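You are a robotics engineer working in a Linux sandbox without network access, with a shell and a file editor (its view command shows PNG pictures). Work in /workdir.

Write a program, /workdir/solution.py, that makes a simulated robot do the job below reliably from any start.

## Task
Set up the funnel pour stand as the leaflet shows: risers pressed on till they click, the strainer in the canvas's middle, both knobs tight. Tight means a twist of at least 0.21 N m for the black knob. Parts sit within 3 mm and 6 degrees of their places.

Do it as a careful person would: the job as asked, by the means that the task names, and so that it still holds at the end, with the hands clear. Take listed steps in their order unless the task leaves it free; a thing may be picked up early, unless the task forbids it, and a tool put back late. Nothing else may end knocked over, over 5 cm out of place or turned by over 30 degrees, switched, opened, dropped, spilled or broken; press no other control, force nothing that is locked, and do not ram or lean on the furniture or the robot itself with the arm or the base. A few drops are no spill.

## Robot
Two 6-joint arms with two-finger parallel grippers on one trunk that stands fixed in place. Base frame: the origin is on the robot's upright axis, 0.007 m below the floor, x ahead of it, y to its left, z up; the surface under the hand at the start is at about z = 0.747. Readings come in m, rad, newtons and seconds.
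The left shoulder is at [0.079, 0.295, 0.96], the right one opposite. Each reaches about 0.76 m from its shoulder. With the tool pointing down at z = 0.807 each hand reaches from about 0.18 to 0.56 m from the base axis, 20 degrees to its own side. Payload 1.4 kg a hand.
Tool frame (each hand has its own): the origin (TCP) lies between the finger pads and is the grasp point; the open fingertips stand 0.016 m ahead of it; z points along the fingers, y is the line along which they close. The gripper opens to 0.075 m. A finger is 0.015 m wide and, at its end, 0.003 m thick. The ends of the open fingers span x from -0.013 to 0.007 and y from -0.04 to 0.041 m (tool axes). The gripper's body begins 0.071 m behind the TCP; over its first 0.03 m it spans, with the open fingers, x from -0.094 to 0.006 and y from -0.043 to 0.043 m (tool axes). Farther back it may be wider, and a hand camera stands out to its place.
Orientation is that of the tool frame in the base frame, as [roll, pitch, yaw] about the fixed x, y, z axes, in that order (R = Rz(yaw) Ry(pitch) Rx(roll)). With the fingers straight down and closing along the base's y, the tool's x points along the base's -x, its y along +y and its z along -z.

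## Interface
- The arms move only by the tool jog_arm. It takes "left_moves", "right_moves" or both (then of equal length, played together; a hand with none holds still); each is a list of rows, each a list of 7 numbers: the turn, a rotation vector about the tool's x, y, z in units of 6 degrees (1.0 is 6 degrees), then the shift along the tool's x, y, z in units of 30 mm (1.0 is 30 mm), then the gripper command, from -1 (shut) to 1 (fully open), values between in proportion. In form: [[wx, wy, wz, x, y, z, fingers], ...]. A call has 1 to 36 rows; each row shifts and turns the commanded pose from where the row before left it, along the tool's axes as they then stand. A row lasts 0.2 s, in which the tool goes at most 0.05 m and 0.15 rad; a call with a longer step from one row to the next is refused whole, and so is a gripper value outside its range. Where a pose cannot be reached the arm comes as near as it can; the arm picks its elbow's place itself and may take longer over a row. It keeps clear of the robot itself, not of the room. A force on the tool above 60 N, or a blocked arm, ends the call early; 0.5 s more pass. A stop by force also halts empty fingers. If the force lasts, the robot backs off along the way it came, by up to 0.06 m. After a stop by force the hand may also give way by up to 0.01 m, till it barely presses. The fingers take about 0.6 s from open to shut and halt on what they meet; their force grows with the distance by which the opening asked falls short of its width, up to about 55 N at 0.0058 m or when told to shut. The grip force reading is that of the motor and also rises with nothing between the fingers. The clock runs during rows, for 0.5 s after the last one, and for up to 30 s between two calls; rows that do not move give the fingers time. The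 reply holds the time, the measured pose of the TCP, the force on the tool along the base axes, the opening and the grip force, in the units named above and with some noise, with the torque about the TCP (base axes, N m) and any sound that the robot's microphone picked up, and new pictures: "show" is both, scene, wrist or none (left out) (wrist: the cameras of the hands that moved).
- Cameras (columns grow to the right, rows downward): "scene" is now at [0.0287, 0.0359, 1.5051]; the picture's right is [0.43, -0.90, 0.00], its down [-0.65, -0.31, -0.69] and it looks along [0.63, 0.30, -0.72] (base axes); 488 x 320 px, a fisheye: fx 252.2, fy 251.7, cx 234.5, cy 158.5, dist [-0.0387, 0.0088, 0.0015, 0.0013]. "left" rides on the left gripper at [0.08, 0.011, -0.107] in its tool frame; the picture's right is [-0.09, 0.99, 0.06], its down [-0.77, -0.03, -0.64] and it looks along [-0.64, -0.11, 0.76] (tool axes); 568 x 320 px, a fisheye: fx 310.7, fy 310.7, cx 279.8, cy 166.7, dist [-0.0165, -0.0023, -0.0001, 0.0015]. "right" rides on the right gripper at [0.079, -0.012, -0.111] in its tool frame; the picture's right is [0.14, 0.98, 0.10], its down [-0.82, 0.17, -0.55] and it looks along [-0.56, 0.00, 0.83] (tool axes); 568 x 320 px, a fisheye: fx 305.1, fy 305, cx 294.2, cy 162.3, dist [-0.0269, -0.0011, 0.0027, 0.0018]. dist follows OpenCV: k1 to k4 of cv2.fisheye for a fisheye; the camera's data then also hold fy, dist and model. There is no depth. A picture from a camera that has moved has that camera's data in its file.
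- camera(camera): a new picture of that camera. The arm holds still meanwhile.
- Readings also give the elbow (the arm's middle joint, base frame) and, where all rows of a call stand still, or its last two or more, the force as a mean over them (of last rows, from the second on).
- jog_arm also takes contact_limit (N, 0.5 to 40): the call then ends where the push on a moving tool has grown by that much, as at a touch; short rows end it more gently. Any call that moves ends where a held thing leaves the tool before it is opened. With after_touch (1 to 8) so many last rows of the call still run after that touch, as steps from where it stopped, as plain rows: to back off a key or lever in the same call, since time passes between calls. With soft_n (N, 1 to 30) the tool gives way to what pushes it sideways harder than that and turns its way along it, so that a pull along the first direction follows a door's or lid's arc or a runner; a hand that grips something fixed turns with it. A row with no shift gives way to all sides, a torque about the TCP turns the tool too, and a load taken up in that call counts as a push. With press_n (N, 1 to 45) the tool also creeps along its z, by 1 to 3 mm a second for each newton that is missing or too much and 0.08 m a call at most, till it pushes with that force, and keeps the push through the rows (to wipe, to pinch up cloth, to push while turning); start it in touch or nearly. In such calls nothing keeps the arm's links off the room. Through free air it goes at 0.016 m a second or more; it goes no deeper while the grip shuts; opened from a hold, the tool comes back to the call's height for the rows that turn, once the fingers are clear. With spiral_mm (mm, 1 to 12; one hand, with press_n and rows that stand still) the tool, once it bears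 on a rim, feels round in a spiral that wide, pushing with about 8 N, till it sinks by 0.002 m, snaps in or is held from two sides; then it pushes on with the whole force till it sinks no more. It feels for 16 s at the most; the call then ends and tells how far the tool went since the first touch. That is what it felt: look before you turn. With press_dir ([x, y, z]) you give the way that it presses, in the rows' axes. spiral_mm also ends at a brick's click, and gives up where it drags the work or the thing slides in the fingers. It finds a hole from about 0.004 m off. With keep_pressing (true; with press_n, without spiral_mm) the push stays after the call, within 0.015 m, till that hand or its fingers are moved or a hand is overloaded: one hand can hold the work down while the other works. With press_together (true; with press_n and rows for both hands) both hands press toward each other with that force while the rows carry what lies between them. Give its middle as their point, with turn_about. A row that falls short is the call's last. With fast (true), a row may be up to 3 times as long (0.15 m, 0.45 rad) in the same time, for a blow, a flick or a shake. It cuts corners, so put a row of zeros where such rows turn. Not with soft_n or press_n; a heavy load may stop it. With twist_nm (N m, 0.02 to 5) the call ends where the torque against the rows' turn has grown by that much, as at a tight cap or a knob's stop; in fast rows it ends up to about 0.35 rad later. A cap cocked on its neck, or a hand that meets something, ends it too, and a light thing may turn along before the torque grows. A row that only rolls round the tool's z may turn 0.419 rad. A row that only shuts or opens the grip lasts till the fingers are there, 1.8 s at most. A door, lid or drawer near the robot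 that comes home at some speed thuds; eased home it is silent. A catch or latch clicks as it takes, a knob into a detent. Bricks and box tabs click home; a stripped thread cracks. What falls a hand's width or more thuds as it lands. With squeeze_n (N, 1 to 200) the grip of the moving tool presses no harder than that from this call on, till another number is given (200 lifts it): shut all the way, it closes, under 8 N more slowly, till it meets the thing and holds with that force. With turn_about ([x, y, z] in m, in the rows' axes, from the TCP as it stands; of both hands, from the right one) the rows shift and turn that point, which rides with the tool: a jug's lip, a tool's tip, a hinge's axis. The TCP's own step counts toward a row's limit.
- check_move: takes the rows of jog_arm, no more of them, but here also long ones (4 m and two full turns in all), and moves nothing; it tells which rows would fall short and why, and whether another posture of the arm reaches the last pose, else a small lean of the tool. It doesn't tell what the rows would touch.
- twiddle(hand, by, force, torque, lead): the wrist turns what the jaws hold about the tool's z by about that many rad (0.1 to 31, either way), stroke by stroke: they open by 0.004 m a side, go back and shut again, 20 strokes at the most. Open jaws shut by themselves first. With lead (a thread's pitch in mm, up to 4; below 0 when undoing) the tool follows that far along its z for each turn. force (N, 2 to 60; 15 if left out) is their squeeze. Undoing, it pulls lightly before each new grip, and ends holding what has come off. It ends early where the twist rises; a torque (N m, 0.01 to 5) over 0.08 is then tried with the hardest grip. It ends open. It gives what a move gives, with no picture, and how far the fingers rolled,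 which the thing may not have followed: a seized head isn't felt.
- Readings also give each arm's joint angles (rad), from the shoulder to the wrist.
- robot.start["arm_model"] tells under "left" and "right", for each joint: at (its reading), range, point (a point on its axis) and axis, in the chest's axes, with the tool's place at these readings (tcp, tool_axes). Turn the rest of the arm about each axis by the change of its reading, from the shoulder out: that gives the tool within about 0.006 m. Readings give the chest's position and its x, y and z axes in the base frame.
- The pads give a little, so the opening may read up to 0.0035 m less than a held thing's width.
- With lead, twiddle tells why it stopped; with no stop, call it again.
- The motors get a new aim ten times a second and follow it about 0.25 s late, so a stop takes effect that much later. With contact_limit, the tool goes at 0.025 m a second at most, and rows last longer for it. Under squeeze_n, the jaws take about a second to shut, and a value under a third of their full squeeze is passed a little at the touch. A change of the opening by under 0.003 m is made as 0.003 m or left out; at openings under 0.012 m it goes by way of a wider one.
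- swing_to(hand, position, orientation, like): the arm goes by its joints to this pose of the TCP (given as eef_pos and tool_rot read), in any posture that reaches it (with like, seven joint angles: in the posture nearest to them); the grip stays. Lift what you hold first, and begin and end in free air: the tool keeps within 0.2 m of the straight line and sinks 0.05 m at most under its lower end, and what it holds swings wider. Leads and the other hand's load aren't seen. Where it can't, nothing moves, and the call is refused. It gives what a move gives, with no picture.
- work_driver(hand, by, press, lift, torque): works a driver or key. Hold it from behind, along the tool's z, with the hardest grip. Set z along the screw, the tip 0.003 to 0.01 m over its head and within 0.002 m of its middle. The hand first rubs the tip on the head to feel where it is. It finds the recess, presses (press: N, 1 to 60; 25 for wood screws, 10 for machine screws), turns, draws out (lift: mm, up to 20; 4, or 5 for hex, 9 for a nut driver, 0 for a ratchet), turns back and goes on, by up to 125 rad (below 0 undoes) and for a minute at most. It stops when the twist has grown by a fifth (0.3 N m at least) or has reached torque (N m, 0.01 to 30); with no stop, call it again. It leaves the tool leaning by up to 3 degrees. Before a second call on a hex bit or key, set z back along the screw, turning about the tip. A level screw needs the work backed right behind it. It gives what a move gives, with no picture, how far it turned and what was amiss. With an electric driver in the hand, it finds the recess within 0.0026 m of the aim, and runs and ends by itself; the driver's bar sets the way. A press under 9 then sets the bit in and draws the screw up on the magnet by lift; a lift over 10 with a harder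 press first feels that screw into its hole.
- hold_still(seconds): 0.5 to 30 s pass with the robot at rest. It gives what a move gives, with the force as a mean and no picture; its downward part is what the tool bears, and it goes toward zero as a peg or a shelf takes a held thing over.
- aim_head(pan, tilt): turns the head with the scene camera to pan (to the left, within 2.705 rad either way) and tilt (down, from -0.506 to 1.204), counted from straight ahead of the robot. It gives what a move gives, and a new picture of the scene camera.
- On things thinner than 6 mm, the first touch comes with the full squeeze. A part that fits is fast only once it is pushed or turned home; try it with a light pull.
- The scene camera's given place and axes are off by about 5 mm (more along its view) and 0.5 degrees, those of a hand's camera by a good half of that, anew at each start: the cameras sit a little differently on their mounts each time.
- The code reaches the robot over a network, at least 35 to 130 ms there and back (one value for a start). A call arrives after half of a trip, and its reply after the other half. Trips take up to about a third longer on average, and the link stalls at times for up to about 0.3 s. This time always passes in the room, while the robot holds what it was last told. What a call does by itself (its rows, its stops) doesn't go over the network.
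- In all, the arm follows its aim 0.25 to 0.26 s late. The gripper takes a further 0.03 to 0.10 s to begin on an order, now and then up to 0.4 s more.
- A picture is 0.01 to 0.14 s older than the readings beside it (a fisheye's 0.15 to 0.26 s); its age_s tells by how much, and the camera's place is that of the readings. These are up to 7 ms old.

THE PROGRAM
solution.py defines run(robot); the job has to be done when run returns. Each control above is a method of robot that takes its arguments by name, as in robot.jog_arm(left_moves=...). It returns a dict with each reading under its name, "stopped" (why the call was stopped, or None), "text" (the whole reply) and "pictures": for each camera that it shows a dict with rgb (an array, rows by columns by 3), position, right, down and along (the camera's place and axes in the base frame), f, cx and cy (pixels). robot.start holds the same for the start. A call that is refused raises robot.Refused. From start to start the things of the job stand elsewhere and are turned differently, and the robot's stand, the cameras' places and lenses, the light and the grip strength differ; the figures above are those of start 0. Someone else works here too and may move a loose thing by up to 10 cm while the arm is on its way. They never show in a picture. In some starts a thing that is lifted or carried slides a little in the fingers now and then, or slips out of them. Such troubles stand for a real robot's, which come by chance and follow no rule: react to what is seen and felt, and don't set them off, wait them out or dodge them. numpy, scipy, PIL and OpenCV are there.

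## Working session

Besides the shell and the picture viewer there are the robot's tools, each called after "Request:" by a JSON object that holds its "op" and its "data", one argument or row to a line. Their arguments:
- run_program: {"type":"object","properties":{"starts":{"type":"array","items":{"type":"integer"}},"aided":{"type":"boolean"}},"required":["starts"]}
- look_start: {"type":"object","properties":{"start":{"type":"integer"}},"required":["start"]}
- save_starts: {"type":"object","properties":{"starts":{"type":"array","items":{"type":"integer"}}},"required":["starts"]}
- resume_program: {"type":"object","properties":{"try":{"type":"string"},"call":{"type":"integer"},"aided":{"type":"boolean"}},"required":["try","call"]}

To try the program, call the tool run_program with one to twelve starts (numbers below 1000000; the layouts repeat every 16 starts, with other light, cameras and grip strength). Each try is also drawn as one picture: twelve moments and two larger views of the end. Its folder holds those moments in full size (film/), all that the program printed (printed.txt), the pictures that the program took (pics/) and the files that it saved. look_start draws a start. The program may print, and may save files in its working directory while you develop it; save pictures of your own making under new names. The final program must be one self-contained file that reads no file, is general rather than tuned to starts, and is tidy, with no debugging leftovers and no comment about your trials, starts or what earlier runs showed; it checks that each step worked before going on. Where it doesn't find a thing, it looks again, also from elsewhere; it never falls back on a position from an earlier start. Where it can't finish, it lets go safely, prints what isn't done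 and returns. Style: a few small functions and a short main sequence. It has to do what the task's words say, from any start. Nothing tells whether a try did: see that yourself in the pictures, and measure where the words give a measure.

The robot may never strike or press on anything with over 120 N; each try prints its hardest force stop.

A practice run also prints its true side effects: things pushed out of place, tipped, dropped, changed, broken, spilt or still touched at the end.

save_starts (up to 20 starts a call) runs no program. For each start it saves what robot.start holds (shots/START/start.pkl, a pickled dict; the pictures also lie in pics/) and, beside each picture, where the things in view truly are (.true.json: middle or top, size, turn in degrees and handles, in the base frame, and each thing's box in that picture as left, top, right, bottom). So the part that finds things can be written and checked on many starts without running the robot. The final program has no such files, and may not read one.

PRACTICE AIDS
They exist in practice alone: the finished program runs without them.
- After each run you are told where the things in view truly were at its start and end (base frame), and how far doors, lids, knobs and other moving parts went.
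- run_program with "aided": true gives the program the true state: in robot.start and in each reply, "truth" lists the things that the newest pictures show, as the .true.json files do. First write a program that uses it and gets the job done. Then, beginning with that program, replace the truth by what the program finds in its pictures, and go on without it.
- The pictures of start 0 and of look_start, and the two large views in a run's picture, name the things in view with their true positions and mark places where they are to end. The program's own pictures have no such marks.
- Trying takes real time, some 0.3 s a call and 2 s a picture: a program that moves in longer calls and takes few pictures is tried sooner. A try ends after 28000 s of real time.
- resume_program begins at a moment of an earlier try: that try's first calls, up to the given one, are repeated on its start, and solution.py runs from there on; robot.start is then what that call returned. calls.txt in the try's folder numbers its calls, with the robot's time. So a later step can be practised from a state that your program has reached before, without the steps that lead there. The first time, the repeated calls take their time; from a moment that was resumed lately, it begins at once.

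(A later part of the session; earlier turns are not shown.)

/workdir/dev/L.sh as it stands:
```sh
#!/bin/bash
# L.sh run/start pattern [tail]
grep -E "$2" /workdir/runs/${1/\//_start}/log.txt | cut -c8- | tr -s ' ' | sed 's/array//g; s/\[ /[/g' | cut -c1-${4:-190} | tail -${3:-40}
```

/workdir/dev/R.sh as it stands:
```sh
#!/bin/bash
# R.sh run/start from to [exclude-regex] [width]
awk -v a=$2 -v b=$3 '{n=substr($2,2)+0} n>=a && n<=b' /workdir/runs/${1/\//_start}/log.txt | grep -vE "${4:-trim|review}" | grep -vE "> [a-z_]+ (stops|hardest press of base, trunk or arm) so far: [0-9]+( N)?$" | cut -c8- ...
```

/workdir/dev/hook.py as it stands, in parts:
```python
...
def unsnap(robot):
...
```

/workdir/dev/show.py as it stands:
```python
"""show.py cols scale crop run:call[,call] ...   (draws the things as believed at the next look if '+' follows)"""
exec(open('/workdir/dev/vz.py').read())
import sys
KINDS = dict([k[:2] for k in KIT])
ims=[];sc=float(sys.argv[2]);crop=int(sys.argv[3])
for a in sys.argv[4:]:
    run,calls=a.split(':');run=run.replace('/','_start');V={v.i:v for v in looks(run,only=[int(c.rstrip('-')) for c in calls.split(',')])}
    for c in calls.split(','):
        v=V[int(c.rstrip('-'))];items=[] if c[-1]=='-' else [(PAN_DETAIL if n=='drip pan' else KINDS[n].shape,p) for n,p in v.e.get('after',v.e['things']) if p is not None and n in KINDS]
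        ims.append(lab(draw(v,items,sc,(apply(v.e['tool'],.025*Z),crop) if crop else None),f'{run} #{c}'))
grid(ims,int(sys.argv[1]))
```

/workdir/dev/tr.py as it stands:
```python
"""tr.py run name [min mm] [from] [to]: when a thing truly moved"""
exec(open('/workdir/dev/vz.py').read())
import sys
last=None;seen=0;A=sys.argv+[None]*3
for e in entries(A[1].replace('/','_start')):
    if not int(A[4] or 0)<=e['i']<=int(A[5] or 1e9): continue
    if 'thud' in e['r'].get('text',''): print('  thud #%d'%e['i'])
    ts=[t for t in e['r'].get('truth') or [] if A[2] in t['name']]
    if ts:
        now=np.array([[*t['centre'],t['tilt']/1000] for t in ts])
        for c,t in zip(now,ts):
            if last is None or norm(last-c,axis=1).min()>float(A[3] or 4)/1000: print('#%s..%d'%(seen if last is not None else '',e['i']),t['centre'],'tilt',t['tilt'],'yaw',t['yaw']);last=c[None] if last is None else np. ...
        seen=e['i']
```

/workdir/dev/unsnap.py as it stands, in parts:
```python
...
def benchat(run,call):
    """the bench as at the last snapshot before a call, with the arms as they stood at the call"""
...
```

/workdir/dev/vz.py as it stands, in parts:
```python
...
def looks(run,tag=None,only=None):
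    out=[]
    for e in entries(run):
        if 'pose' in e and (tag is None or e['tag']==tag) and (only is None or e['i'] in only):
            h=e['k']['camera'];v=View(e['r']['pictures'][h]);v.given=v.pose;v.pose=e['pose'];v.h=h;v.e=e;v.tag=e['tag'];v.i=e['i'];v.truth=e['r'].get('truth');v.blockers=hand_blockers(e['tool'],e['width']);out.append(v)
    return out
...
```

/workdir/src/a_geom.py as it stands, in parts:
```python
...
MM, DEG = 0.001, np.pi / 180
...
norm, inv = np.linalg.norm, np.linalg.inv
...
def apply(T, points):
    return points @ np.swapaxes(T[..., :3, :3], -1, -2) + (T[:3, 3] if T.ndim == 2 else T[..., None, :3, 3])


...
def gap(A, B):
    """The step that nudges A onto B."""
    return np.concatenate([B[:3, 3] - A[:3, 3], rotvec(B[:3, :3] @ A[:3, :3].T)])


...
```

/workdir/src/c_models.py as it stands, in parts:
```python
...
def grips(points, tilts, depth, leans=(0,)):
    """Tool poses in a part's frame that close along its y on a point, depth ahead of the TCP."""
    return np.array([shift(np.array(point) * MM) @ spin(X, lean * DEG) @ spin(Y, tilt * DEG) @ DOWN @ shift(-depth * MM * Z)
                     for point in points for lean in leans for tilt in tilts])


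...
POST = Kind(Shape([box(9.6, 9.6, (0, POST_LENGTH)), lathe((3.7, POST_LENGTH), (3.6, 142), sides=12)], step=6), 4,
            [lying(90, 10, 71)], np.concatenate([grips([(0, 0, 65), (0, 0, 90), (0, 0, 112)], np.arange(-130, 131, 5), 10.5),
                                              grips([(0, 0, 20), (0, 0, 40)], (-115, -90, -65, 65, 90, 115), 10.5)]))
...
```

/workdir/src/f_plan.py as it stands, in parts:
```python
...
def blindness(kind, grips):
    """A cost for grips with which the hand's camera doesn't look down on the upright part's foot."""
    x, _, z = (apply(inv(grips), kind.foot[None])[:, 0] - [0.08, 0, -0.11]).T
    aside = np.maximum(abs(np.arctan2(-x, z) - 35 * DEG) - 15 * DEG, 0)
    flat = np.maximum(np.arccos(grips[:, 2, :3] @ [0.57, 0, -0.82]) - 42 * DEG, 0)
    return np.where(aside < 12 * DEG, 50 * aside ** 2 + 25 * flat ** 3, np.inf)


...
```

View /tmp/m.png

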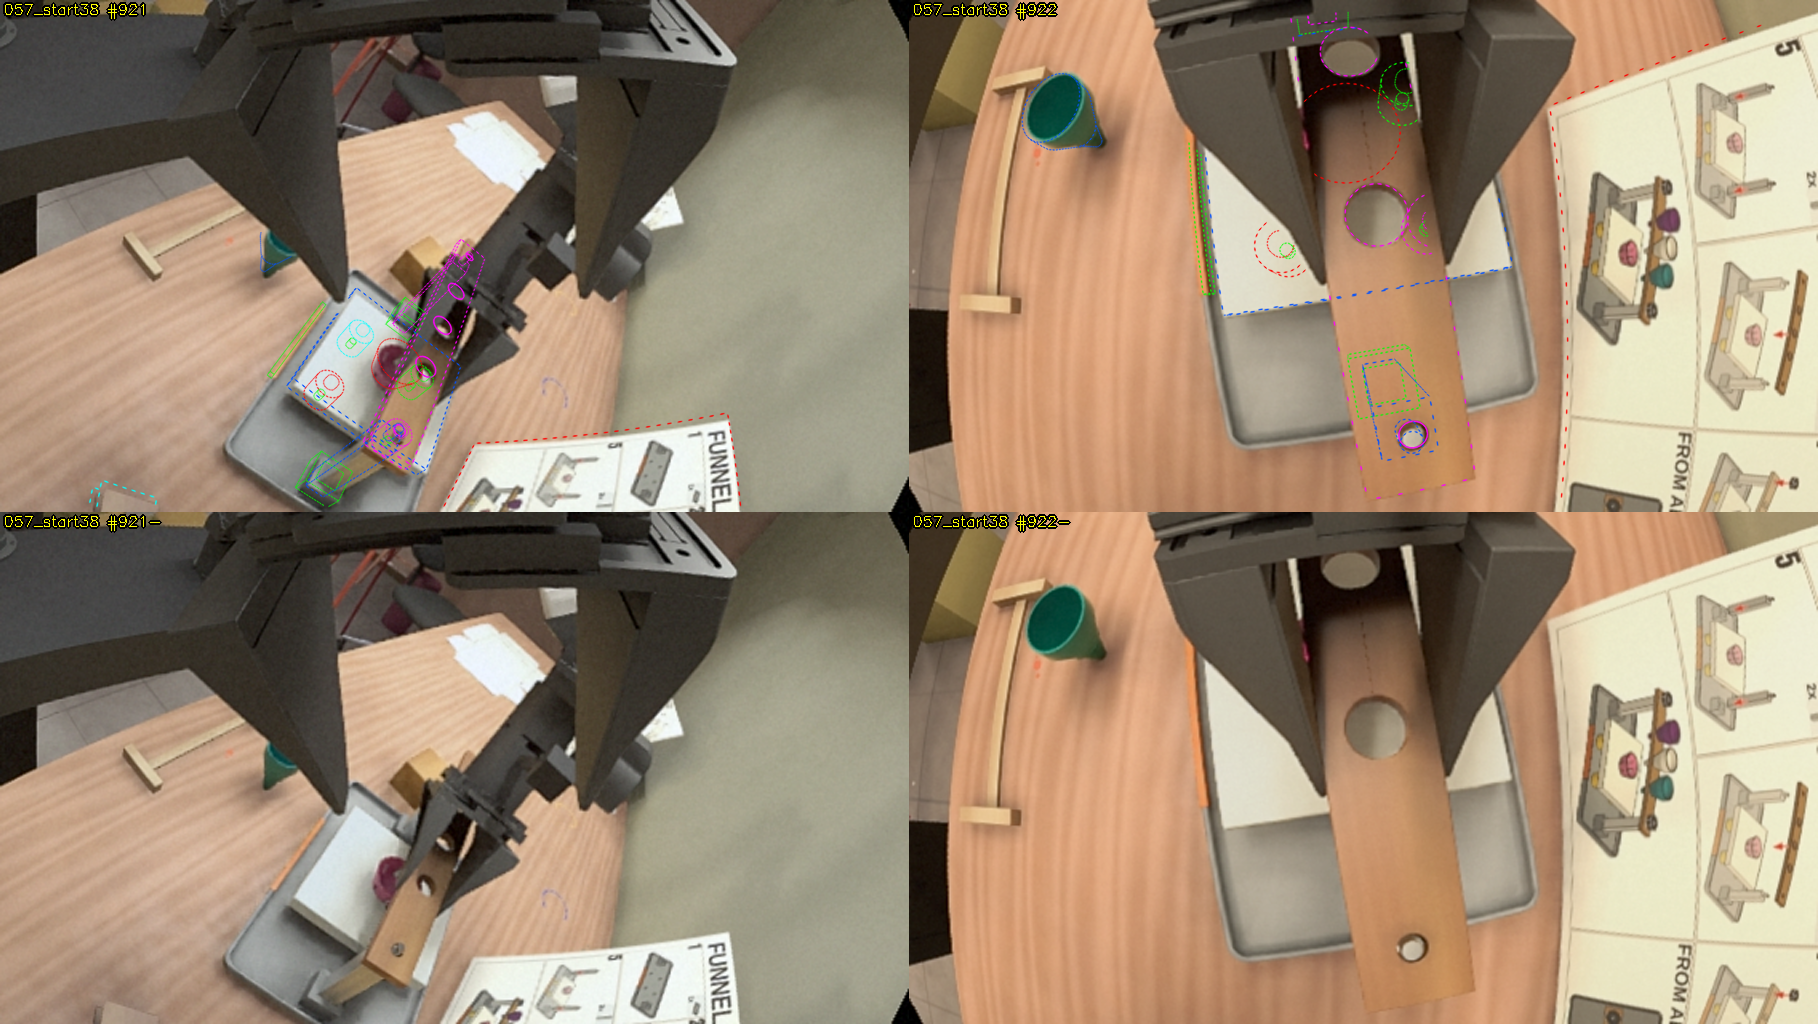

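```bash
cd /workdir && for d in runs/05[4-7]_start*; do n=$(grep -c " swung " $d/log.txt); [ $n -gt 0 ] && echo "$d $n: $(grep ' swung ' $d/log.txt | head -3 | sed 's/.*swung//; s/TRUE.*ERR/E/' | tr -s ' ' | tr '\n' ';')"; done | cut -c6-200
```

```text
055_start11 1:  [-122.8 -1.5 3.2 127.2 -2.1 1.2] E [-0.4 -1.3 0.7];
055_start12 2:  [-123. 0.4 -0.3 126.6 0.3 14.8] E [ 1.5 1.6 -0.2]; [-125.3 1.2 3.7 124.7 1.1 -0.7] E [1.2 0.9 1. ];
055_start3 1:  [-124.9 -1.5 5.4 125. -3.3 -1.2] E [-0.9 -1.4 0.6];
055_start5 1:  [-124.9 -0.8 4.8 125.1 -1.9 0.2] E [ 0.3 -0.3 1. ];
055_start7 1:  [-128.2 -5.4 5.6 121.7 -0.3 3.5] E [ 6.3 -6.6 25. ];
055_start8 1:  [-125.8 3.3 3.8 124.2 2.2 -1.1] E [0.7 1.3 0.8];
055_start9 1:  [-125.2 -0.8 7.3 124.8 -0.8 0.7] E [-0.1 -0.8 0.5];
056_start1 1:  [-125.2 -0.3 1.8 124.8 -0.8 0.4] E [1. 1.4 1.6];
056_start11 2:  [-125.1 -0.9 -0.7 124.2 -2.6 17.5] E [-1.3 -0.1 0.9]; [-125.5 -0.4 4.4 124.5 -0.3 1.7] E [-0.7 -1.6 1.5];
056_start13 1:  [-124.2 -0.1 2.9 125.7 -1.6 -0.2] E [ 0.2 -1.2 0.8];
056_start14 1:  [-124.3 0.8 2.5 125.7 -1.1 0.4] E [0.2 0.4 2. ];
056_start16 1:  [-124. -0.8 4.9 125.8 -1.8 -4.7] E [-0.1 0.3 -1.4];
056_start2 1:  [-124.2 1.1 4.4 125.8 -0.7 -0.3] E [-0.9 0.8 0.5];
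056_start22 2:  [-124.1 -0.1 0.2 125.6 -3.2 12.3] E [-2.4 -1. -2.3]; [-125.2 0.3 4. 124.7 -0.7 -4.4] E [-2.4 -1.1 -1.7];
056_start28 1:  [-125.1 0.2 0.2 124.9 1.7 -0.1] E [0.1 0. 0.5];
056_start31 1:  [-124.9 2.3 4.4 125.1 -0.1 2.1] E [-0.7 -0. -0.3];
056_start7 1:  [-126. -0.7 0.7 124. -2.4 5.6] E [ 0.5 -1.4 -0.4];
057_start2 1:  [-122.3 -0.2 8.1 127.6 0.9 -0.8] E [0.1 0.7 0.1];
057_start26 1:  [-124.8 0.7 -1.5 125.1 -1.2 5.2] E [ 0.7 -1.4 -0.7];
057_start28 3:  [-122.8 -1.5 6.2 127.1 -1.8 10.1] E [-7.1 1.5 7.7]; [-123.6 -0.9 7.4 126.4 -3.6 11.1] E [-6.4 1.2 8.7]; [-123.8 1.5 0.2 126.2 -0.6 -1.1] E [-0.2 0.6 -1. ];
057_start35 2:  [-123.7 -0.7 0.4 125.9 -5. 14.4] E [-0.8 0.8 0.9]; [-127.1 -1.8 4.5 122.9 -1.2 7.6] E [ 0.2 -0.6 0.6];
057_start37 1:  [-124.6 -0.3 4.5 125.3 -0.3 -0.7] E [-0.5 -0.1 -0.6];
057_start38 9:  [-123.9 -1.2 -0.4 125.7 -1.9 14.1] E [-1.5 -1.3 -0.6]; [-124.5 -1. 0.8 125.1 -2. 13.8] E [-2.2 -2.1 -1.2]; [-127.6 -4. 15.6 122.4 -4.3 14.2] E [-2.3 -1.8 -0.6];
057_start4 2:  [-123.2 0.5 -0.4 126.2 -4.3 15.9] E [1. 0.1 0.2]; [-125.7 -1.5 5.3 124.2 -0.1 -1.1] E [-0.2 -0.3 -0.4];
057_start40 1:  [-123.7 -0.7 0.4 126.2 3.3 -1.8] E [ 0.7 -2.4 -1.2];
057_start41 1:  [-123. 0.9 5.6 126.9 -1.1 1.7] E [ 0.8 -0.8 0.1];
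057_start48 1:  [-124.2 -0.3 2.1 125.8 -0. -0.9] E [ 0.1 -0.8 1.1];
057_start50 1:  [-122.9 -0.5 1. 127.1 0.2 6. ] E [0. 0.1 0. ];
057_start55 1:  [-122.7 0.8 0.5 127.3 -1.2 -2.5] E [-0.6 -1.2 -1.5];
```

```bash
cd /workdir && dev/R.sh 057/55 930 1240 "trim|review|anchor|side|cross|hold|locate|refit" 170 | head -70
```

```text
#932 line [5.2 6.1 63. 28.5 1.1 0.1]
#938 line [-2.6 2.1 34.3 0.4 8.8 -0.1]
#941 line [0.2 0.2 35.8 -5.3 -12.1 -2.9]
#954 corner [1. -1. 0.] 18.510 TRUE [-116.7 -2.8 33. ] tilt 8 yaw 180 ERR [-3.6 0.2 -4.8]
#959 felt [0 0 0] [5.6 0.3 20. 2.2 -27. -8. ] TRUE [-118.1 0.5 34. ] tilt 1 yaw 180 ERR [-3.3 -0.4 -5.5]
#962 watch 81 0 1.567 1.567 0.523
#966 line [-3.2 0.5 50.5 -3.1 20. 9.8]
#977 line [-0.6 0.4 35.4 -7.7 14.2 -7.3]
#985 corner [1. 1. 0.] 19.704 TRUE [-116.7 7.4 34. ] tilt 8 yaw 180 ERR [-3.1 -2. -4.4]
#993 felt [0 0 0] [0.8 -0. 17.6 -7. -9.9 0.4] TRUE [-124.7 2.9 32. ] tilt 1 yaw 180 ERR [-0.2 -2.4 -5.9]
#996 watch 81 0 1.557 1.557 0.514
#1000 line [0.9 0.3 53.7 4. 5.9 0.7]
#1006 line [-0. -1.5 33.6 -11.2 8.7 -6.1]
#1019 corner [-1. -1. 0.] 17.873 TRUE [-125.5 -1.1 34. ] tilt 7 yaw 180 ERR [-1.7 -1.2 -6.5]
#1024 felt [0 0 0] [2. 4.4 19.9 21.4 -15.2 -7.1] TRUE [-121.4 4.2 34. ] tilt 1 yaw 180 ERR [-2.7 -1.4 -5.6]
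#1027 watch 81 3 1.677 1.819 0.500
#1031 line [0.6 -1.5 52.6 -4.3 5.9 -4.3]
#1036 line [-0.4 1. 35.1 -9.9 16.6 -6.5]
#1049 corner [-1. 1. 0.] 18.399 TRUE [-123.8 7.8 34. ] tilt 8 yaw 180 ERR [-3.6 -1.6 -5.9]
#1061 felt [0 0 0] [3.1 0.2 19.2 6.8 6.4 -1.8] TRUE [-116.3 -0.8 34. ] tilt 0 yaw 180 ERR [-5.1 0.5 -6.3]
#1062 SETBACK post the post doesn't go in
#1071 stand 0.536 0.536 [-1.8 0.8 4. 1.2 -4.8 -9.6] False
#1072 plan post take [inf 0.] put [4.5 1.4] total 14.027 spot 0 arm 1 grip 171 0.000 [0. 0. -1.] [0.2 -0.8 -0.6] [0.5 0.1 0.8]
#1074 watch 81 1 1.850 2.026 0.493
#1078 line [4.1 0.4 57.8 9.7 -15.8 0.7]
#1082 line [-1.3 1.2 35.8 -0.6 18.9 -4.9]
#1091 corner [1. 1. 0.] 18.166 TRUE [-117.1 5.4 33. ] tilt 9 yaw 180 ERR [-4.2 -1.5 -5. ]
#1102 felt [0 0 0] [3.6 3.4 18.5 3.4 -20.9 -3.1] TRUE [-119.5 3.9 34. ] tilt 1 yaw 180 ERR [-3.4 -0.7 -7. ]
#1105 watch 81 1 1.656 1.840 0.494
#1109 line [1.6 4.6 54.5 15.3 -12.6 7.9]
#1115 line [-1.4 -1.7 36.6 -8.2 7.6 -9.7]
#1128 corner [1. -1. 0.] 19.562 TRUE [-116.1 0.2 34. ] tilt 8 yaw 180 ERR [-3.9 -1.3 -4.6]
#1133 felt [0 0 0] [4.4 -0. 19.2 3.1 -16.8 -3.6] TRUE [-118.9 1.7 34. ] tilt 1 yaw 180 ERR [-3. -1.9 -6.3]
#1136 watch 81 1 1.655 1.841 0.508
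#1140 line [-2.2 1.8 51.6 -4.9 1.3 13.9]
#1144 line [0.1 0.5 36.5 -12.9 -0.3 -6.9]
#1153 corner [-1. 1. 0.] 18.893 TRUE [-125. 7. 34.] tilt 8 yaw 180 ERR [-2.5 -1.4 -5.4]
#1161 felt [0 0 0] [4.3 5.1 19.5 24.2 -14.5 -10. ] TRUE [-117.5 3.5 34. ] tilt 2 yaw 179 ERR [-4.2 -0.1 -6. ]
#1164 watch 81 1 1.654 1.840 0.504
#1168 line [1. -3. 51.2 -8.6 -0.9 -1.6]
#1173 line [-0.6 0.3 37. -6.1 9.7 -5.9]
#1186 corner [-1. -1. 0.] 17.332 TRUE [-123.5 -1.5 34. ] tilt 7 yaw 180 ERR [-3.6 -0. -7. ]
#1192 felt [0 0 0] [3.1 4.2 19. 10.4 -15. -2. ] TRUE [-119.5 3.9 34. ] tilt 1 yaw 180 ERR [-3.5 -0.4 -6.5]
#1193 SETBACK post the post doesn't go in
#1217 stand 0.533 0.533 [-1.5 0.1 3.6 1.7 -4.1 -9.3] False
#1220 plan post take [inf 0.1] put [4.6 1.4] total 15.994 spot 0 arm 1 grip 16 3.489 [0.2 0.6 -0.8] [0.1 -0.8 -0.6] [0.5 0.1 0.8]
#1232 table 8.626 5.531
#1236 at grasp [0.7 -0.3 -1.2 -4.2 3. -2.1]
#1237 gripped 0.019 0.019
#1239 plan post take [inf 0.] put [4.6 1.4] total 12.171 spot 0 arm 1 grip 171 0.000 [0.2 0.6 -0.8] [0.1 -0.7 -0.7] [0.5 0.1 0.8]
```

```bash
cd /workdir && dev/R.sh 057/55 924 941 "trim|review|locate|refit" 170 | head -40; python3 dev/show.py 2 1.6 0 057/55:940,941,940-,941-
```

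```text
#924 gripped 0.019 0.019
#926 hold 0.392 [-0.6 -0. 7.4 -0. -14.5 -0.8]
#926 plan post take [inf 0.] put [4.4 1.4] total 12.970 spot 0 arm 1 grip 171 0.000 [0.2 0.6 -0.8] [0.1 -0.8 -0.6] [0.5 0.1 0.8]
#926 SNAP holding post
#928 watch 81 0 1.761 1.761 0.502
#931 anchor 0.636 [0.9 2.6 0.8 1.6 1.5 1.1]
#931 side 0.444 [0.6 3.5 -2. -4. 15.9 4.7]
#931 cross [-121. 9.3 69. ] [-0.4 0.5 -0.8] 0.000 TRUE [-117.1 5.4 75. ] tilt 2 yaw 180 ERR [-3.8 1.8 -6. ]
#932 hold 0.485 [0.1 -0.1 0. -0.5 0.1 -0.6]
#932 anchor 0.581 [3.2 2.4 -0.1 -10.5 0.6 -3.8]
#932 cross [-118.6 5. 70.2] [0.9 -0. -0.5] 1.583 TRUE [-117.1 5.4 75. ] tilt 2 yaw 180 ERR [-2.6 -1.3 -3.5]
#932 line [5.2 6.1 63. 28.5 1.1 0.1]
#937 anchor 0.632 [1.9 0.9 1.2 5.3 -5.1 3.2]
#937 side 0.465 [0.2 2.8 -3.5 -2.6 6.1 3.9]
#937 cross [-127.1 2.4 43.9] [-0.4 0.5 -0.8] 0.000 TRUE [-124.7 2.9 47. ] tilt 0 yaw -179 ERR [-1.7 -0.5 -3.1]
#938 hold 0.474 [0.2 0.1 -0.2 0.4 -0. -0.6]
#938 anchor 0.558 [-0.5 -0.2 3.2 -10.6 -4.4 -12.6]
#938 cross [-127.1 1.4 42.1] [0.9 -0. -0.5] 0.658 TRUE [-124.7 2.9 47. ] tilt 0 yaw -179 ERR [-2.2 -0.8 -4.2]
#938 line [-2.6 2.1 34.3 0.4 8.8 -0.1]
#940 anchor 0.632 [1.9 3.5 0.6 5. -5. -0.3]
#940 side 0.463 [-1.1 3.1 -2.6 -0.9 -9.4 2.4]
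#940 cross [-124.4 1.3 45.1] [-0.4 0.5 -0.8] 0.000 TRUE [-123. 1.5 49. ] tilt 1 yaw 180 ERR [-2.3 0.2 -3.9]
#941 hold 0.489 [0.5 0. -0.1 -0.5 -0. 0.3]
#941 anchor 0.553 [0.5 0.2 2.5 -8.4 -3.9 -14.5]
#941 cross [-124.3 -0.9 43.4] [0.9 -0. -0.5] 1.765 TRUE [-123. 1.5 49. ] tilt 1 yaw 180 ERR [-2.7 -0.9 -4.7]
#941 line [0.2 0.2 35.8 -5.3 -12.1 -2.9]
```

View /tmp/m.png

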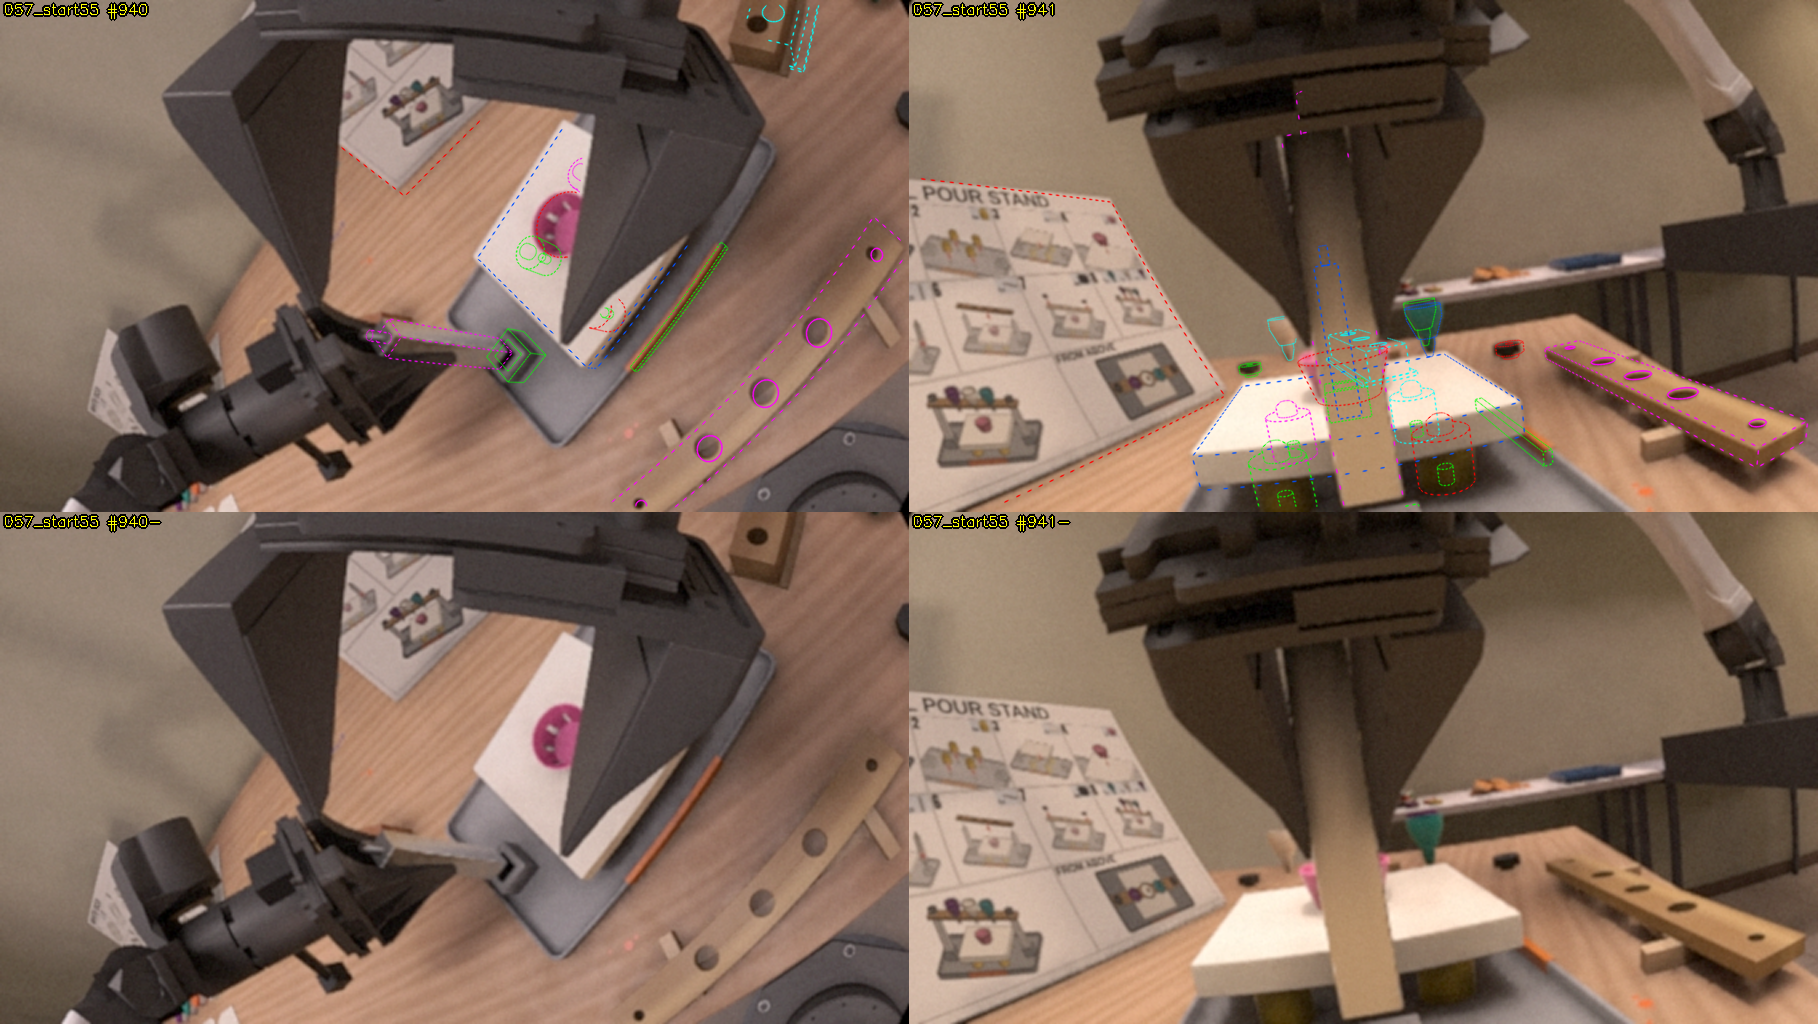

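```bash
cd /workdir && dev/R.sh 057/55 2090 2440 "trim|review|anchor|cross|locate|refit|felt" 150 | head -48
```

```text
#2096 stroke 3 [0.13, 0.15, 0.15, 0.12] 0.031 TRUE [-125.1 0.9 144. ] tilt 0 yaw 159 ERR [1.6 -1.8 4. ]
#2106 stroke 3 [0.13, 0.14, 0.13, 0.11] 0.031 TRUE [-125.1 0.9 144. ] tilt 0 yaw 114 ERR [1. -1.9 2. ]
#2116 stroke 3 [0.12, 0.09, 0.15, 0.14] 0.031 TRUE [-125.3 -0.1 144. ] tilt 0 yaw 69 ERR [0.8 -1.1 1.2]
#2126 stroke 3 [0.12, 0.12, 0.14, 0.1] 0.031 TRUE [-125.1 0.9 144. ] tilt 0 yaw 25 ERR [1.7 -1. 4.2]
#2136 stroke 3 [0.11, 0.14, 0.14, 0.16] 0.031 TRUE [-125.1 0.9 144. ] tilt 0 yaw -20 ERR [1.7 -1.5 2.9]
#2146 stroke 3 [0.13, 0.1, 0.11, 0.13] 0.031 TRUE [-125.1 0.9 144. ] tilt 0 yaw -65 ERR [1.3 -1.7 2.3]
#2156 stroke 3 [0.12, 0.09, 0.12, 0.15] 0.031 TRUE [-125.1 0.9 143. ] tilt 0 yaw -107 ERR [0.9 -1.6 3.8]
#2166 stroke 3 [0.14, 0.12, 0.14, 0.12] 0.031 TRUE [-124.3 -0.3 143. ] tilt 1 yaw -151 ERR [0.8 -1.7 2.9]
#2175 stroke 3 [0.12, 0.12, 0.12, 0.17] 0.031 TRUE [-124.9 1.9 143. ] tilt 0 yaw 165 ERR [1.3 -1.3 5.2]
#2183 stroke 2 [0.17, 0.41, 0.33, 0.48] 0.029 TRUE [-124.7 2.9 143. ] tilt 1 yaw 146 ERR [-1.2 -3.3 3.1]
#2190 stroke 0 [0.41, 0.33, 0.48, 0.48] 0.030 TRUE [-125.1 0.9 143. ] tilt 0 yaw 137 ERR [0. -1.4 1.7]
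#2190 tight 4.875 0.130 [0.12, 0.17, 0.41, 0.33, 0.48, 0.48] TRUE [-125.1 0.9 143. ] tilt 0 yaw 137 ERR [0. -1.4 1.7]
#2193 DONE knob TRUE [-125.1 0.9 143. ] tilt 0 yaw 137 ERR [0.1 -0.9 1.5]
#2193 SNAP knob
#2198 plan purple funnel take [0.1 inf] put [4.5 5. ] total 4.913 spot 0 arm 0 grip 11 0.404 [0.5 0.2 -0.8] [0.5 0.3 -0.8] [0.6 -0. 0.9]
#2208 at grasp [-0.3 -0.6 0.4 8.9 19.2 -6.5]
#2209 gripped 0.046 0.045
#2211 hold 0.529 [-1.1 -0.4 -0.1 10.5 -25.6 -16.5]
#2211 plan purple funnel take [0. inf] put [4.4 5. ] total 4.373 spot 0 arm 0 grip 33 0.000 [0.5 0.3 -0.8] [0.5 0.3 -0.8] [0.6 -0. 0.9]
#2211 SNAP holding purple funnel
#2213 watch 81 3 4.246 4.634 -0.858
#2216 side 0.503 [3.8 0.2 -0.2 -0.2 -3.5 0.3]
#2217 hold 0.569 [0.3 -0.4 -0.4 11. 9.2 -7.1]
#2217 line [-7.4 -8.5 60.5 -5.5 -17.9 -0.2]
#2225 side 0.519 [3.5 -1.3 -0.6 -0.8 3.8 0.5]
#2226 hold 0.571 [-0.3 -0.1 0.2 4.6 -8.2 1. ]
#2226 line [1.7 0.4 46.5 -13.9 -8.3 -3.4]
#2242 side 0.501 [0.3 -0.1 2. 0. -56.2 -0. ]
#2243 hold 0.538 [1.4 -0. -0.8 0.3 54.4 -1.1]
#2243 tapped [0. 0. 0.] [-0.2 3.9 1.7 -9. -6.6 2.4] TRUE [-55.5 2.6 115. ] tilt 1 yaw -70 ERR [-0.9 1.5 2.7]
#2251 check purple funnel 0.556 0.584 2.340 [1.6 0. -1.7 1.9 -9.9 1.1] TRUE [-55.9 0.7 115. ] tilt 0 yaw -70 ERR [-1.6 4.3 -1.2]
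#2251 DONE purple funnel TRUE [-55.9 0.7 115. ] tilt 0 yaw -70 ERR [-0.1 -0.7 1. ]
#2251 SNAP purple funnel
#2262 hunt white funnel [0.6 -0.5 0.7] 0.283 [0.8 -0.6 0.7]
#2265 hunt white funnel [0.6 -0.3 0.7] 0.323 [0.5 -0.2 0.7]
#2268 hunt white funnel [0.3 -0.5 0.7] 0.224 [0.2 -0.4 0.7]
#2271 hunt white funnel [0.3 -0.3 0.7] 0.225 [0.5 -0.2 0.7]
#2274 hunt white funnel [0.6 -0.1 0.7] 0.131 [0.8 -0. 0.7]
#2277 hunt white funnel [0.3 -0.1 0.7] 0.220 [0.3 -0. 0.7]
#2281 hunt white funnel [0.6 0.2 0.7] 0.155 [0.6 0. 0.7]
#2284 hunt white funnel [0.3 0.2 0.7] 0.202 [0.3 0.1 0.7]
#2298 hunt white funnel [0.6 -0.5 0.7] 0.312 [0.7 -0.5 0.7]
#2301 hunt white funnel [0.6 -0.3 0.7] 0.201 [0.6 -0.2 0.7]
#2304 hunt white funnel [0.3 -0.5 0.7] 0.213 [0.2 -0.3 0.7]
#2307 hunt white funnel [0.3 -0.3 0.7] 0.164 [0.2 -0.1 0.7]
#2310 hunt white funnel [0.6 -0.1 0.7] 0.163 [0.8 -0.1 0.7]
#2313 hunt white funnel [0.3 -0.1 0.7] 0.236 [0.3 -0.1 0.7]
#2317 hunt white funnel [0.6 0.2 0.7] 0.132 [0.6 0.1 0.8]
```

```bash
cd /workdir && dev/R.sh 057/2 780 1330 "trim|review|anchor|cross|refit|felt|side|table|at grasp|line|corner|watch" 150 | head -60
```

```text
#785 hold 0.546 [0.2 0.2 -0.4 2.8 5.2 -2.5]
#785 set [0.4 0.5 1. -0.8 24.8 -3.7] TRUE [0. -1. 55.7] tilt 1 yaw -33 ERR [0.7 1.5 0.7]
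#793 check strainer 0.684 0.689 0.587 [-0.1 0.4 0.2 -0.2 -3.5 -4.9] TRUE [0. -1. 55.7] tilt 0 yaw -33 ERR [2.2 -5. -2. ]
#793 DONE strainer TRUE [0. -1. 55.7] tilt 0 yaw -33 ERR [-0. 1. -0.2]
#793 SNAP strainer
#796 locate post 0.553 (([-1.2, -1.3, -0.5]), ([-0.1, -1. , 0. ]))
#796 plan post take [0.3 0. ] put [inf 1.] total 14.799 spot 40 arm 1 grip 44 0.000 [-0. -0. -1.] [0. 0. -1.] [0.4 0.1 0.8]
#811 gripped 0.019 0.019
#813 hold 0.610 [0.8 -0.2 0.6 -1.6 -2.2 3.4]
#813 plan post take [inf 0.] put [inf 1.] total 14.857 spot 40 arm 1 grip 171 0.000 [-0. 0. -1.] [-0. -0. -1.] [0.4 0.1 0.8]
#816 hold 0.529 [-0.1 -0. 0.1 0.2 -0. 0.4]
#831 locate post 0.561 (([-1.9, -0.9, 0.9]), ([-0.9, -0.5, 0. ]))
#831 plan post take [0.1 0. ] put [inf 1.] total 9.346 spot 0 arm 1 grip 34 2.445 [0.7 0.4 -0.6] [-0. -0.6 -0.8] [0.6 0.2 0.8]
#841 gripped 0.019 0.019
#843 hold 0.434 [-0.2 0. 0.6 2.3 -4.2 2. ]
#843 plan post take [inf 0.] put [inf 1.] total 16.588 spot 39 arm 1 grip 171 0.000 [0.7 0.4 -0.6] [0.7 0.4 -0.7] [0.4 0.1 0.8]
#846 hold 0.442 [-0.2 -0. 0.1 0.4 -0.7 0.1]
#861 locate post 0.497 (([-0.6, 1.6, -0.9]), ([-0.9, -0.5, 0. ]))
#861 plan post take [0. 0.] put [inf 1.] total 8.186 spot 0 arm 1 grip 34 1.286 [0.7 0.4 -0.6] [-0. -0.6 -0.8] [0.6 0.2 0.8]
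#875 gripped 0.019 0.019
#877 hold 0.401 [0.2 -0. 0.4 0.5 -5.1 -0. ]
#877 plan post take [inf 0.] put [inf 1.] total 17.596 spot 16 arm 1 grip 171 0.000 [0.7 0.4 -0.6] [0. -0.8 -0.7] [0.4 0.2 0.8]
#880 hold 0.421 [-0.2 -0. -0. 1.7 -0.8 1.5]
#892 locate post 0.485 (([1.7, -0.4, -1.2]), ([0., 1., 0.]))
#892 plan post take [1. 0.] put [inf 1.] total 9.313 spot 0 arm 1 grip 34 2.412 [-0. -0.8 -0.6] [-0. -0.6 -0.8] [0.6 0.2 0.8]
#903 gripped 0.019 0.019
#905 hold 0.394 [0.3 0.1 -0.5 3.4 -1.4 2.5]
#905 plan post take [inf 0.] put [inf 1.] total 18.473 spot 47 arm 1 grip 171 0.000 [0. -0.8 -0.6] [0. -0.8 -0.6] [0.4 0. 0.8]
#908 hold 0.421 [0.3 0. 0.4 -0.6 2.9 -0.4]
#923 locate post 0.662 (([0.4, 2.1, -1.7]), ([0., 1., 0.]))
#923 plan post take [0. 0.] put [inf 1.] total 9.349 spot 0 arm 1 grip 34 2.448 [-0. -0.8 -0.6] [-0. -0.6 -0.8] [0.6 0.2 0.8]
#933 gripped 0.019 0.019
#935 hold 0.473 [0.3 0. 0.1 2.5 0.9 1. ]
#935 plan post take [inf 0.] put [inf 1.] total 16.953 spot 39 arm 1 grip 171 0.000 [-0. -0.8 -0.6] [0.7 0.4 -0.6] [0.4 0.1 0.8]
#938 hold 0.431 [-0.1 -0. 0.3 0.9 -4.7 -1.3]
#952 locate post 0.516 (([1.8, 2.1, -2.1]), ([-0.9, -0.5, 0. ]))
#952 plan post take [0.1 0. ] put [inf 1.] total 9.224 spot 0 arm 1 grip 34 2.323 [0.7 0.4 -0.6] [-0. -0.6 -0.8] [0.6 0.2 0.8]
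#962 gripped 0.019 0.019
#964 hold 0.411 [0. 0. 0.2 1.2 -4.8 0.8]
#964 plan post take [inf 0.] put [inf 1.] total 15.806 spot 39 arm 1 grip 171 0.000 [0.7 0.4 -0.6] [0.7 0.4 -0.6] [0.4 0.1 0.8]
#967 hold 0.423 [0. -0. -0.4 1.2 1.1 2.2]
#980 locate post 0.496 (([0.8, 1.2, -2.4]), ([-0.9, -0.5, 0. ]))
#980 plan post take [0.2 0. ] put [inf 1.] total 9.391 spot 0 arm 1 grip 34 2.491 [0.7 0.4 -0.6] [-0. -0.6 -0.8] [0.6 0.2 0.8]
#998 gripped 0.019 0.019
#1000 hold 0.421 [0.5 0. 0.4 1.2 -3.8 2.1]
#1000 plan post take [inf 0.] put [inf 1.] total 17.553 spot 39 arm 1 grip 171 0.000 [0.7 0.4 -0.6] [0.7 0.4 -0.7] [0.4 0.1 0.8]
#1003 hold 0.432 [-0.2 -0. 0.1 0.6 0.4 0.8]
#1013 SETBACK post no good hold on the post
#1018 stand 0.601 0.601 [1.6 0.7 1.2 0.6 -2.1 -5.6] False
#1021 locate post 0.563 (([-1.6, -2. , -2.3]), ([-0.9, -0.5, 0. ]))
#1021 plan post take [0.2 0. ] put [inf 0.9] total 9.510 spot 0 arm 1 grip 34 3.115 [0.7 0.4 -0.6] [-0. -0.6 -0.8] [0.6 0.2 0.8]
#1032 gripped 0.019 0.019
#1034 hold 0.427 [-0.4 0. 0.1 1.4 -4.3 -0.4]
#1034 plan post take [inf 0.] put [inf 0.9] total 16.753 spot 39 arm 1 grip 171 0.000 [0.7 0.4 -0.6] [0.7 0.4 -0.6] [0.4 0.1 0.8]
#1037 hold 0.443 [-0.1 -0. -0.3 1.3 0.7 1.3]
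#1049 locate post 0.494 (([0.1, 1.1, -1. ]), ([-0.9, -0.5, -0. ]))
#1049 plan post take [0.2 0. ] put [inf 0.9] total 8.499 spot 0 arm 1 grip 34 2.103 [0.7 0.4 -0.6] [-0. -0.6 -0.8] [0.6 0.2 0.8]
#1060 gripped 0.019 0.019
#1062 hold 0.444 [0.2 0. 0.4 3.2 -2.5 1.9]
#1062 plan post take [inf 0.] put [inf 0.9] total 15.746 spot 39 arm 1 grip 171 0.000 [0.7 0.4 -0.6] [0.7 0.4 -0.6] [0.4 0.1 0.8]
```

```bash
cd /workdir && cat dev/unsnap.py; cat > /tmp/t.py <<'E'
exec(open('/workdir/dev/unsnap.py').read())
np.set_printoptions(precision=2,suppress=True,linewidth=200)
b=benchat('057_start2',793)
g=POST.grips[34]
print('blind',blindness(POST,g[None]))
for v in looks('057_start2',only=[843,877,905]):
    h=v.e['hold'];print(gap(g,inv(h))*1000,blindness(POST,inv(h)[None]))
    x,_,z=(apply(h,POST.foot)-[0.08,0,-.11]);print((np.arctan2(-x,z))/DEG)
E
python3 /tmp/t.py
```

```text
exec(open('/workdir/dev/simbase.py').read())
import re
def benchat(run,call):
    """the bench as at the last snapshot before a call, with the arms as they stood at the call"""
    d='/workdir/runs/'+run.replace('/','_start');n=max(int(f.split('snap')[1][:-4]) for f in glob.glob(d+'/snap*.pkl') if int(f.split('snap')[1][:-4])<=call)
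    S=pickle.load(open(f'{d}/snap{n}.pkl','rb'));b=Bench(Fake(0));b.things += [Thing('support', k, WOOD) for k in (REST, TRESTLE)]
    for t, x in zip(b.things, S['things']): t.pose, t.placed, t.origin = (*x[1:], None)[:3]
    b.table,b.top,b.head_error=S['table'],S['top'],S['off']
    for a,dd in zip(b.arms,S['arms']): a.__dict__.update(dd); a.held = a.held and b.things[a.held]
    return b
blind [0.]
[ 0.11 -0.27  0.35  3.09  9.85  0.01] [0.]
35.74554496270622
[-0.56 -0.03 -0.11  0.37 17.99 -0.34] [0.]
36.08047592618592
[-1.07 -0.4   0.12  4.2  -0.01 -0.23] [0.]
35.86477251292811
```

```bash
cd /workdir && dev/L.sh 057/55 "white funnel" 400 150 | grep -v hunt | head -24; python3 dev/tr.py 057/55 "white funnel"
```

```text
#6 survey white funnel 0.316 [0.5 0.1 0.8] [0. -0. 1.]
#84 locate white funnel 0.191 (([-29. , -23.2, -8.8]), ([-0.2, 0.9, 0.3]))
#87 locate white funnel 0.201 (([97. , 25.2, -8.8]), ([-0.6, -0.7, 0.3]))
#114 locate white funnel 0.353 (([-0.4, -1.2, 2.9]), ([0., 0., 1.]))
#2255 locate white funnel 0.352 (([-0.2, -0.1, -0.8]), ([0., 0., 1.]))
#2259 locate white funnel 0.292 (([1. , 0.8, -0.8]), ([0., 0., 1.]))
#2287 locate white funnel 0.213 (([-44.8, 35.2, 17.3]), ([0., 0., 1.]))
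#2291 locate white funnel 0.323 (([-46.7, 35.9, 19.9]), ([0., 0., 1.]))
#2295 locate white funnel 0.235 (([79.9, 65.5, -19.9]), ([-0.7, -0.6, 0.3]))
#2323 locate white funnel 0.331 (([-0.2, 6.7, 1.3]), ([0., 0., 1.]))
#2323 plan white funnel take [2. inf] put [2.5 11.2] total 10.817 spot 28 arm 0 grip 7 1.981 [0.9 -0. -0.4] [-0. -0.1 -1. ] [0.4 -0.4 0.8]
#2326 refit white funnel 0.295 [7. -1.6 0.6 -6.3 -1.1 -78.2]
#2326 SETBACK white funnel the white funnel isn't where it was seen
#2334 locate white funnel 0.344 (([-1.3, -5.9, 0.7]), ([0., -0., 1.]))
#2338 locate white funnel 0.302 (([1.4, 4.8, -0.5]), ([0., 0., 1.]))
#2366 locate white funnel 0.225 (([18. , 31.3, -8.9]), ([0.1, -0.9, 0.3]))
#2369 locate white funnel 0.227 (([24.4, 9. , -9. ]), ([-0.9, 0.2, 0.3]))
#2396 locate white funnel 0.332 (([-0.4, 2.2, 1.6]), ([0., 0., 1.]))
#2396 plan white funnel take [2.5 inf] put [3. 11.5] total 11.847 spot 28 arm 0 grip 7 2.465 [0.9 -0. -0.4] [-0. -0.1 -1. ] [0.4 -0.4 0.8]
#2399 refit white funnel 0.307 [8. -3.5 0.2 -0.6 -0.9 -53.8]
#2402 refit white funnel 0.343 [-6.2 -1. 0.3 -12.7 -2.7 89.8]
#2409 plan white funnel take [0. inf] put [3. 11.5] total 9.381 spot 28 arm 0 grip 33 0.000 [0.9 -0.2 -0.4] [-0. 0. -1.] [0.4 -0.4 0.8]
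#2425 locate white funnel 0.294 (([-5.7, -11.9, 2.9]), ([0. , 0.9, 0.3]))
#2428 locate white funnel 0.442 (([-6.6, -11.9, 2.8]), ([0. , 0.9, 0.3]))
#..1 [0.726, -0.514, 0.773] tilt 0 yaw 167.0
#2407..2408 [0.728, -0.515, 0.812] tilt 0 yaw 167.0
#2409..2410 [0.397, -0.383, 0.803] tilt 64 yaw -123.0
#2412..2413 [0.394, -0.381, 0.773] tilt 61 yaw -119.0
#2413..2414 [0.394, -0.382, 0.769] tilt 61 yaw -119.0
#2414..2415 [0.396, -0.382, 0.765] tilt 61 yaw -119.0
#2415..2416 [0.396, -0.382, 0.761] tilt 61 yaw -119.0
#2420..2421 [0.39, -0.39, 0.755] tilt 71 yaw -176.0
#2439..2440 [0.391, -0.391, 0.797] tilt 71 yaw -177.0
#2441..2442 [0.557, -0.06, 0.946] tilt 5 yaw -171.0
#2447..2448 [0.558, -0.059, 0.929] tilt 6 yaw -171.0
#2450..2451 [0.561, -0.056, 0.927] tilt 6 yaw -171.0
#2451..2452 [0.559, -0.057, 0.921] tilt 7 yaw -171.0
#2453..2454 [0.558, -0.058, 0.916] tilt 7 yaw -171.0
#2472..2473 [0.557, -0.059, 0.912] tilt 5 yaw -171.0
#2473..2474 [0.557, -0.059, 0.907] tilt 5 yaw -171.0
#2475..2476 [0.561, -0.059, 0.903] tilt 4 yaw -171.0
#2482..2483 [0.56, -0.06, 0.921] tilt 4 yaw -172.0
#2485..2486 [0.565, -0.059, 0.923] tilt 3 yaw -172.0
#2490..2491 [0.563, -0.057, 0.914] tilt 4 yaw -171.0
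#2493..2494 [0.563, -0.057, 0.907] tilt 4 yaw -171.0
#2501..2502 [0.564, -0.061, 0.919] tilt 5 yaw -171.0
#2504..2505 [0.556, -0.06, 0.919] tilt 2 yaw -171.0
#2509..2510 [0.557, -0.06, 0.903] tilt 3 yaw -171.0
#2524..2525 [0.565, -0.059, 0.916] tilt 1 yaw -170.0
#2528..2529 [0.559, -0.063, 0.916] tilt 4 yaw -171.0
#2532..2533 [0.558, -0.054, 0.923] tilt 3 yaw -170.0
#2533..2534 [0.554, -0.055, 0.92] tilt 2 yaw -170.0
#2536..2537 [0.557, -0.057, 0.925] tilt 1 yaw -171.0
#2540..2541 [0.555, -0.055, 0.916] tilt 2 yaw -170.0
#2547..2548 [0.561, -0.064, 0.922] tilt 1 yaw -170.0
#2552..2553 [0.559, -0.064, 0.912] tilt 1 yaw -170.0
#2553..2554 [0.56, -0.064, 0.908] tilt 1 yaw -170.0
#2562..2563 [0.563, -0.056, 0.926] tilt 1 yaw -170.0
#2567..2568 [0.561, -0.054, 0.916] tilt 2 yaw -170.0
#2569..2570 [0.56, -0.058, 0.916] tilt 1 yaw -170.0
#2572..2573 [0.568, -0.057, 0.927] tilt 1 yaw -170.0
#2575..2576 [0.569, -0.057, 0.916] tilt 2 yaw -170.0
#2583..2584 [0.553, -0.06, 0.916] tilt 2 yaw -170.0
#2595..2596 [0.563, -0.067, 0.924] tilt 1 yaw -169.0
#2597..2598 [0.564, -0.066, 0.917] tilt 1 yaw -169.0
#2613..2614 [0.564, -0.055, 0.922] tilt 2 yaw -170.0
#2634..2635 [0.551, -0.06, 0.92] tilt 2 yaw -169.0
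#2649..2650 [0.567, -0.062, 0.927] tilt 0 yaw -169.0
#2650..2651 [0.567, -0.062, 0.922] tilt 1 yaw -169.0
#2651..2652 [0.569, -0.061, 0.917] tilt 1 yaw -169.0
#2660..2661 [0.559, -0.049, 0.925] tilt 2 yaw -168.0
#2664..2665 [0.559, -0.051, 0.919] tilt 1 yaw -169.0
#2666..2667 [0.556, -0.049, 0.916] tilt 2 yaw -168.0
#2672..2673 [0.557, -0.068, 0.921] tilt 1 yaw -169.0
#2675..2676 [0.557, -0.068, 0.916] tilt 1 yaw -168.0
#2682..2683 [0.554, -0.07, 0.916] tilt 3 yaw -168.0
#2686..2687 [0.554, -0.07, 0.945] tilt 3 yaw -168.0
#2691..2692 [0.393, -0.388, 0.8] tilt 70 yaw -169.0
#2694..2695 [0.394, -0.392, 0.77] tilt 72 yaw -170.0
#2696..2697 [0.394, -0.392, 0.763] tilt 72 yaw -170.0
#2698..2699 [0.394, -0.391, 0.756] tilt 72 yaw -170.0
```

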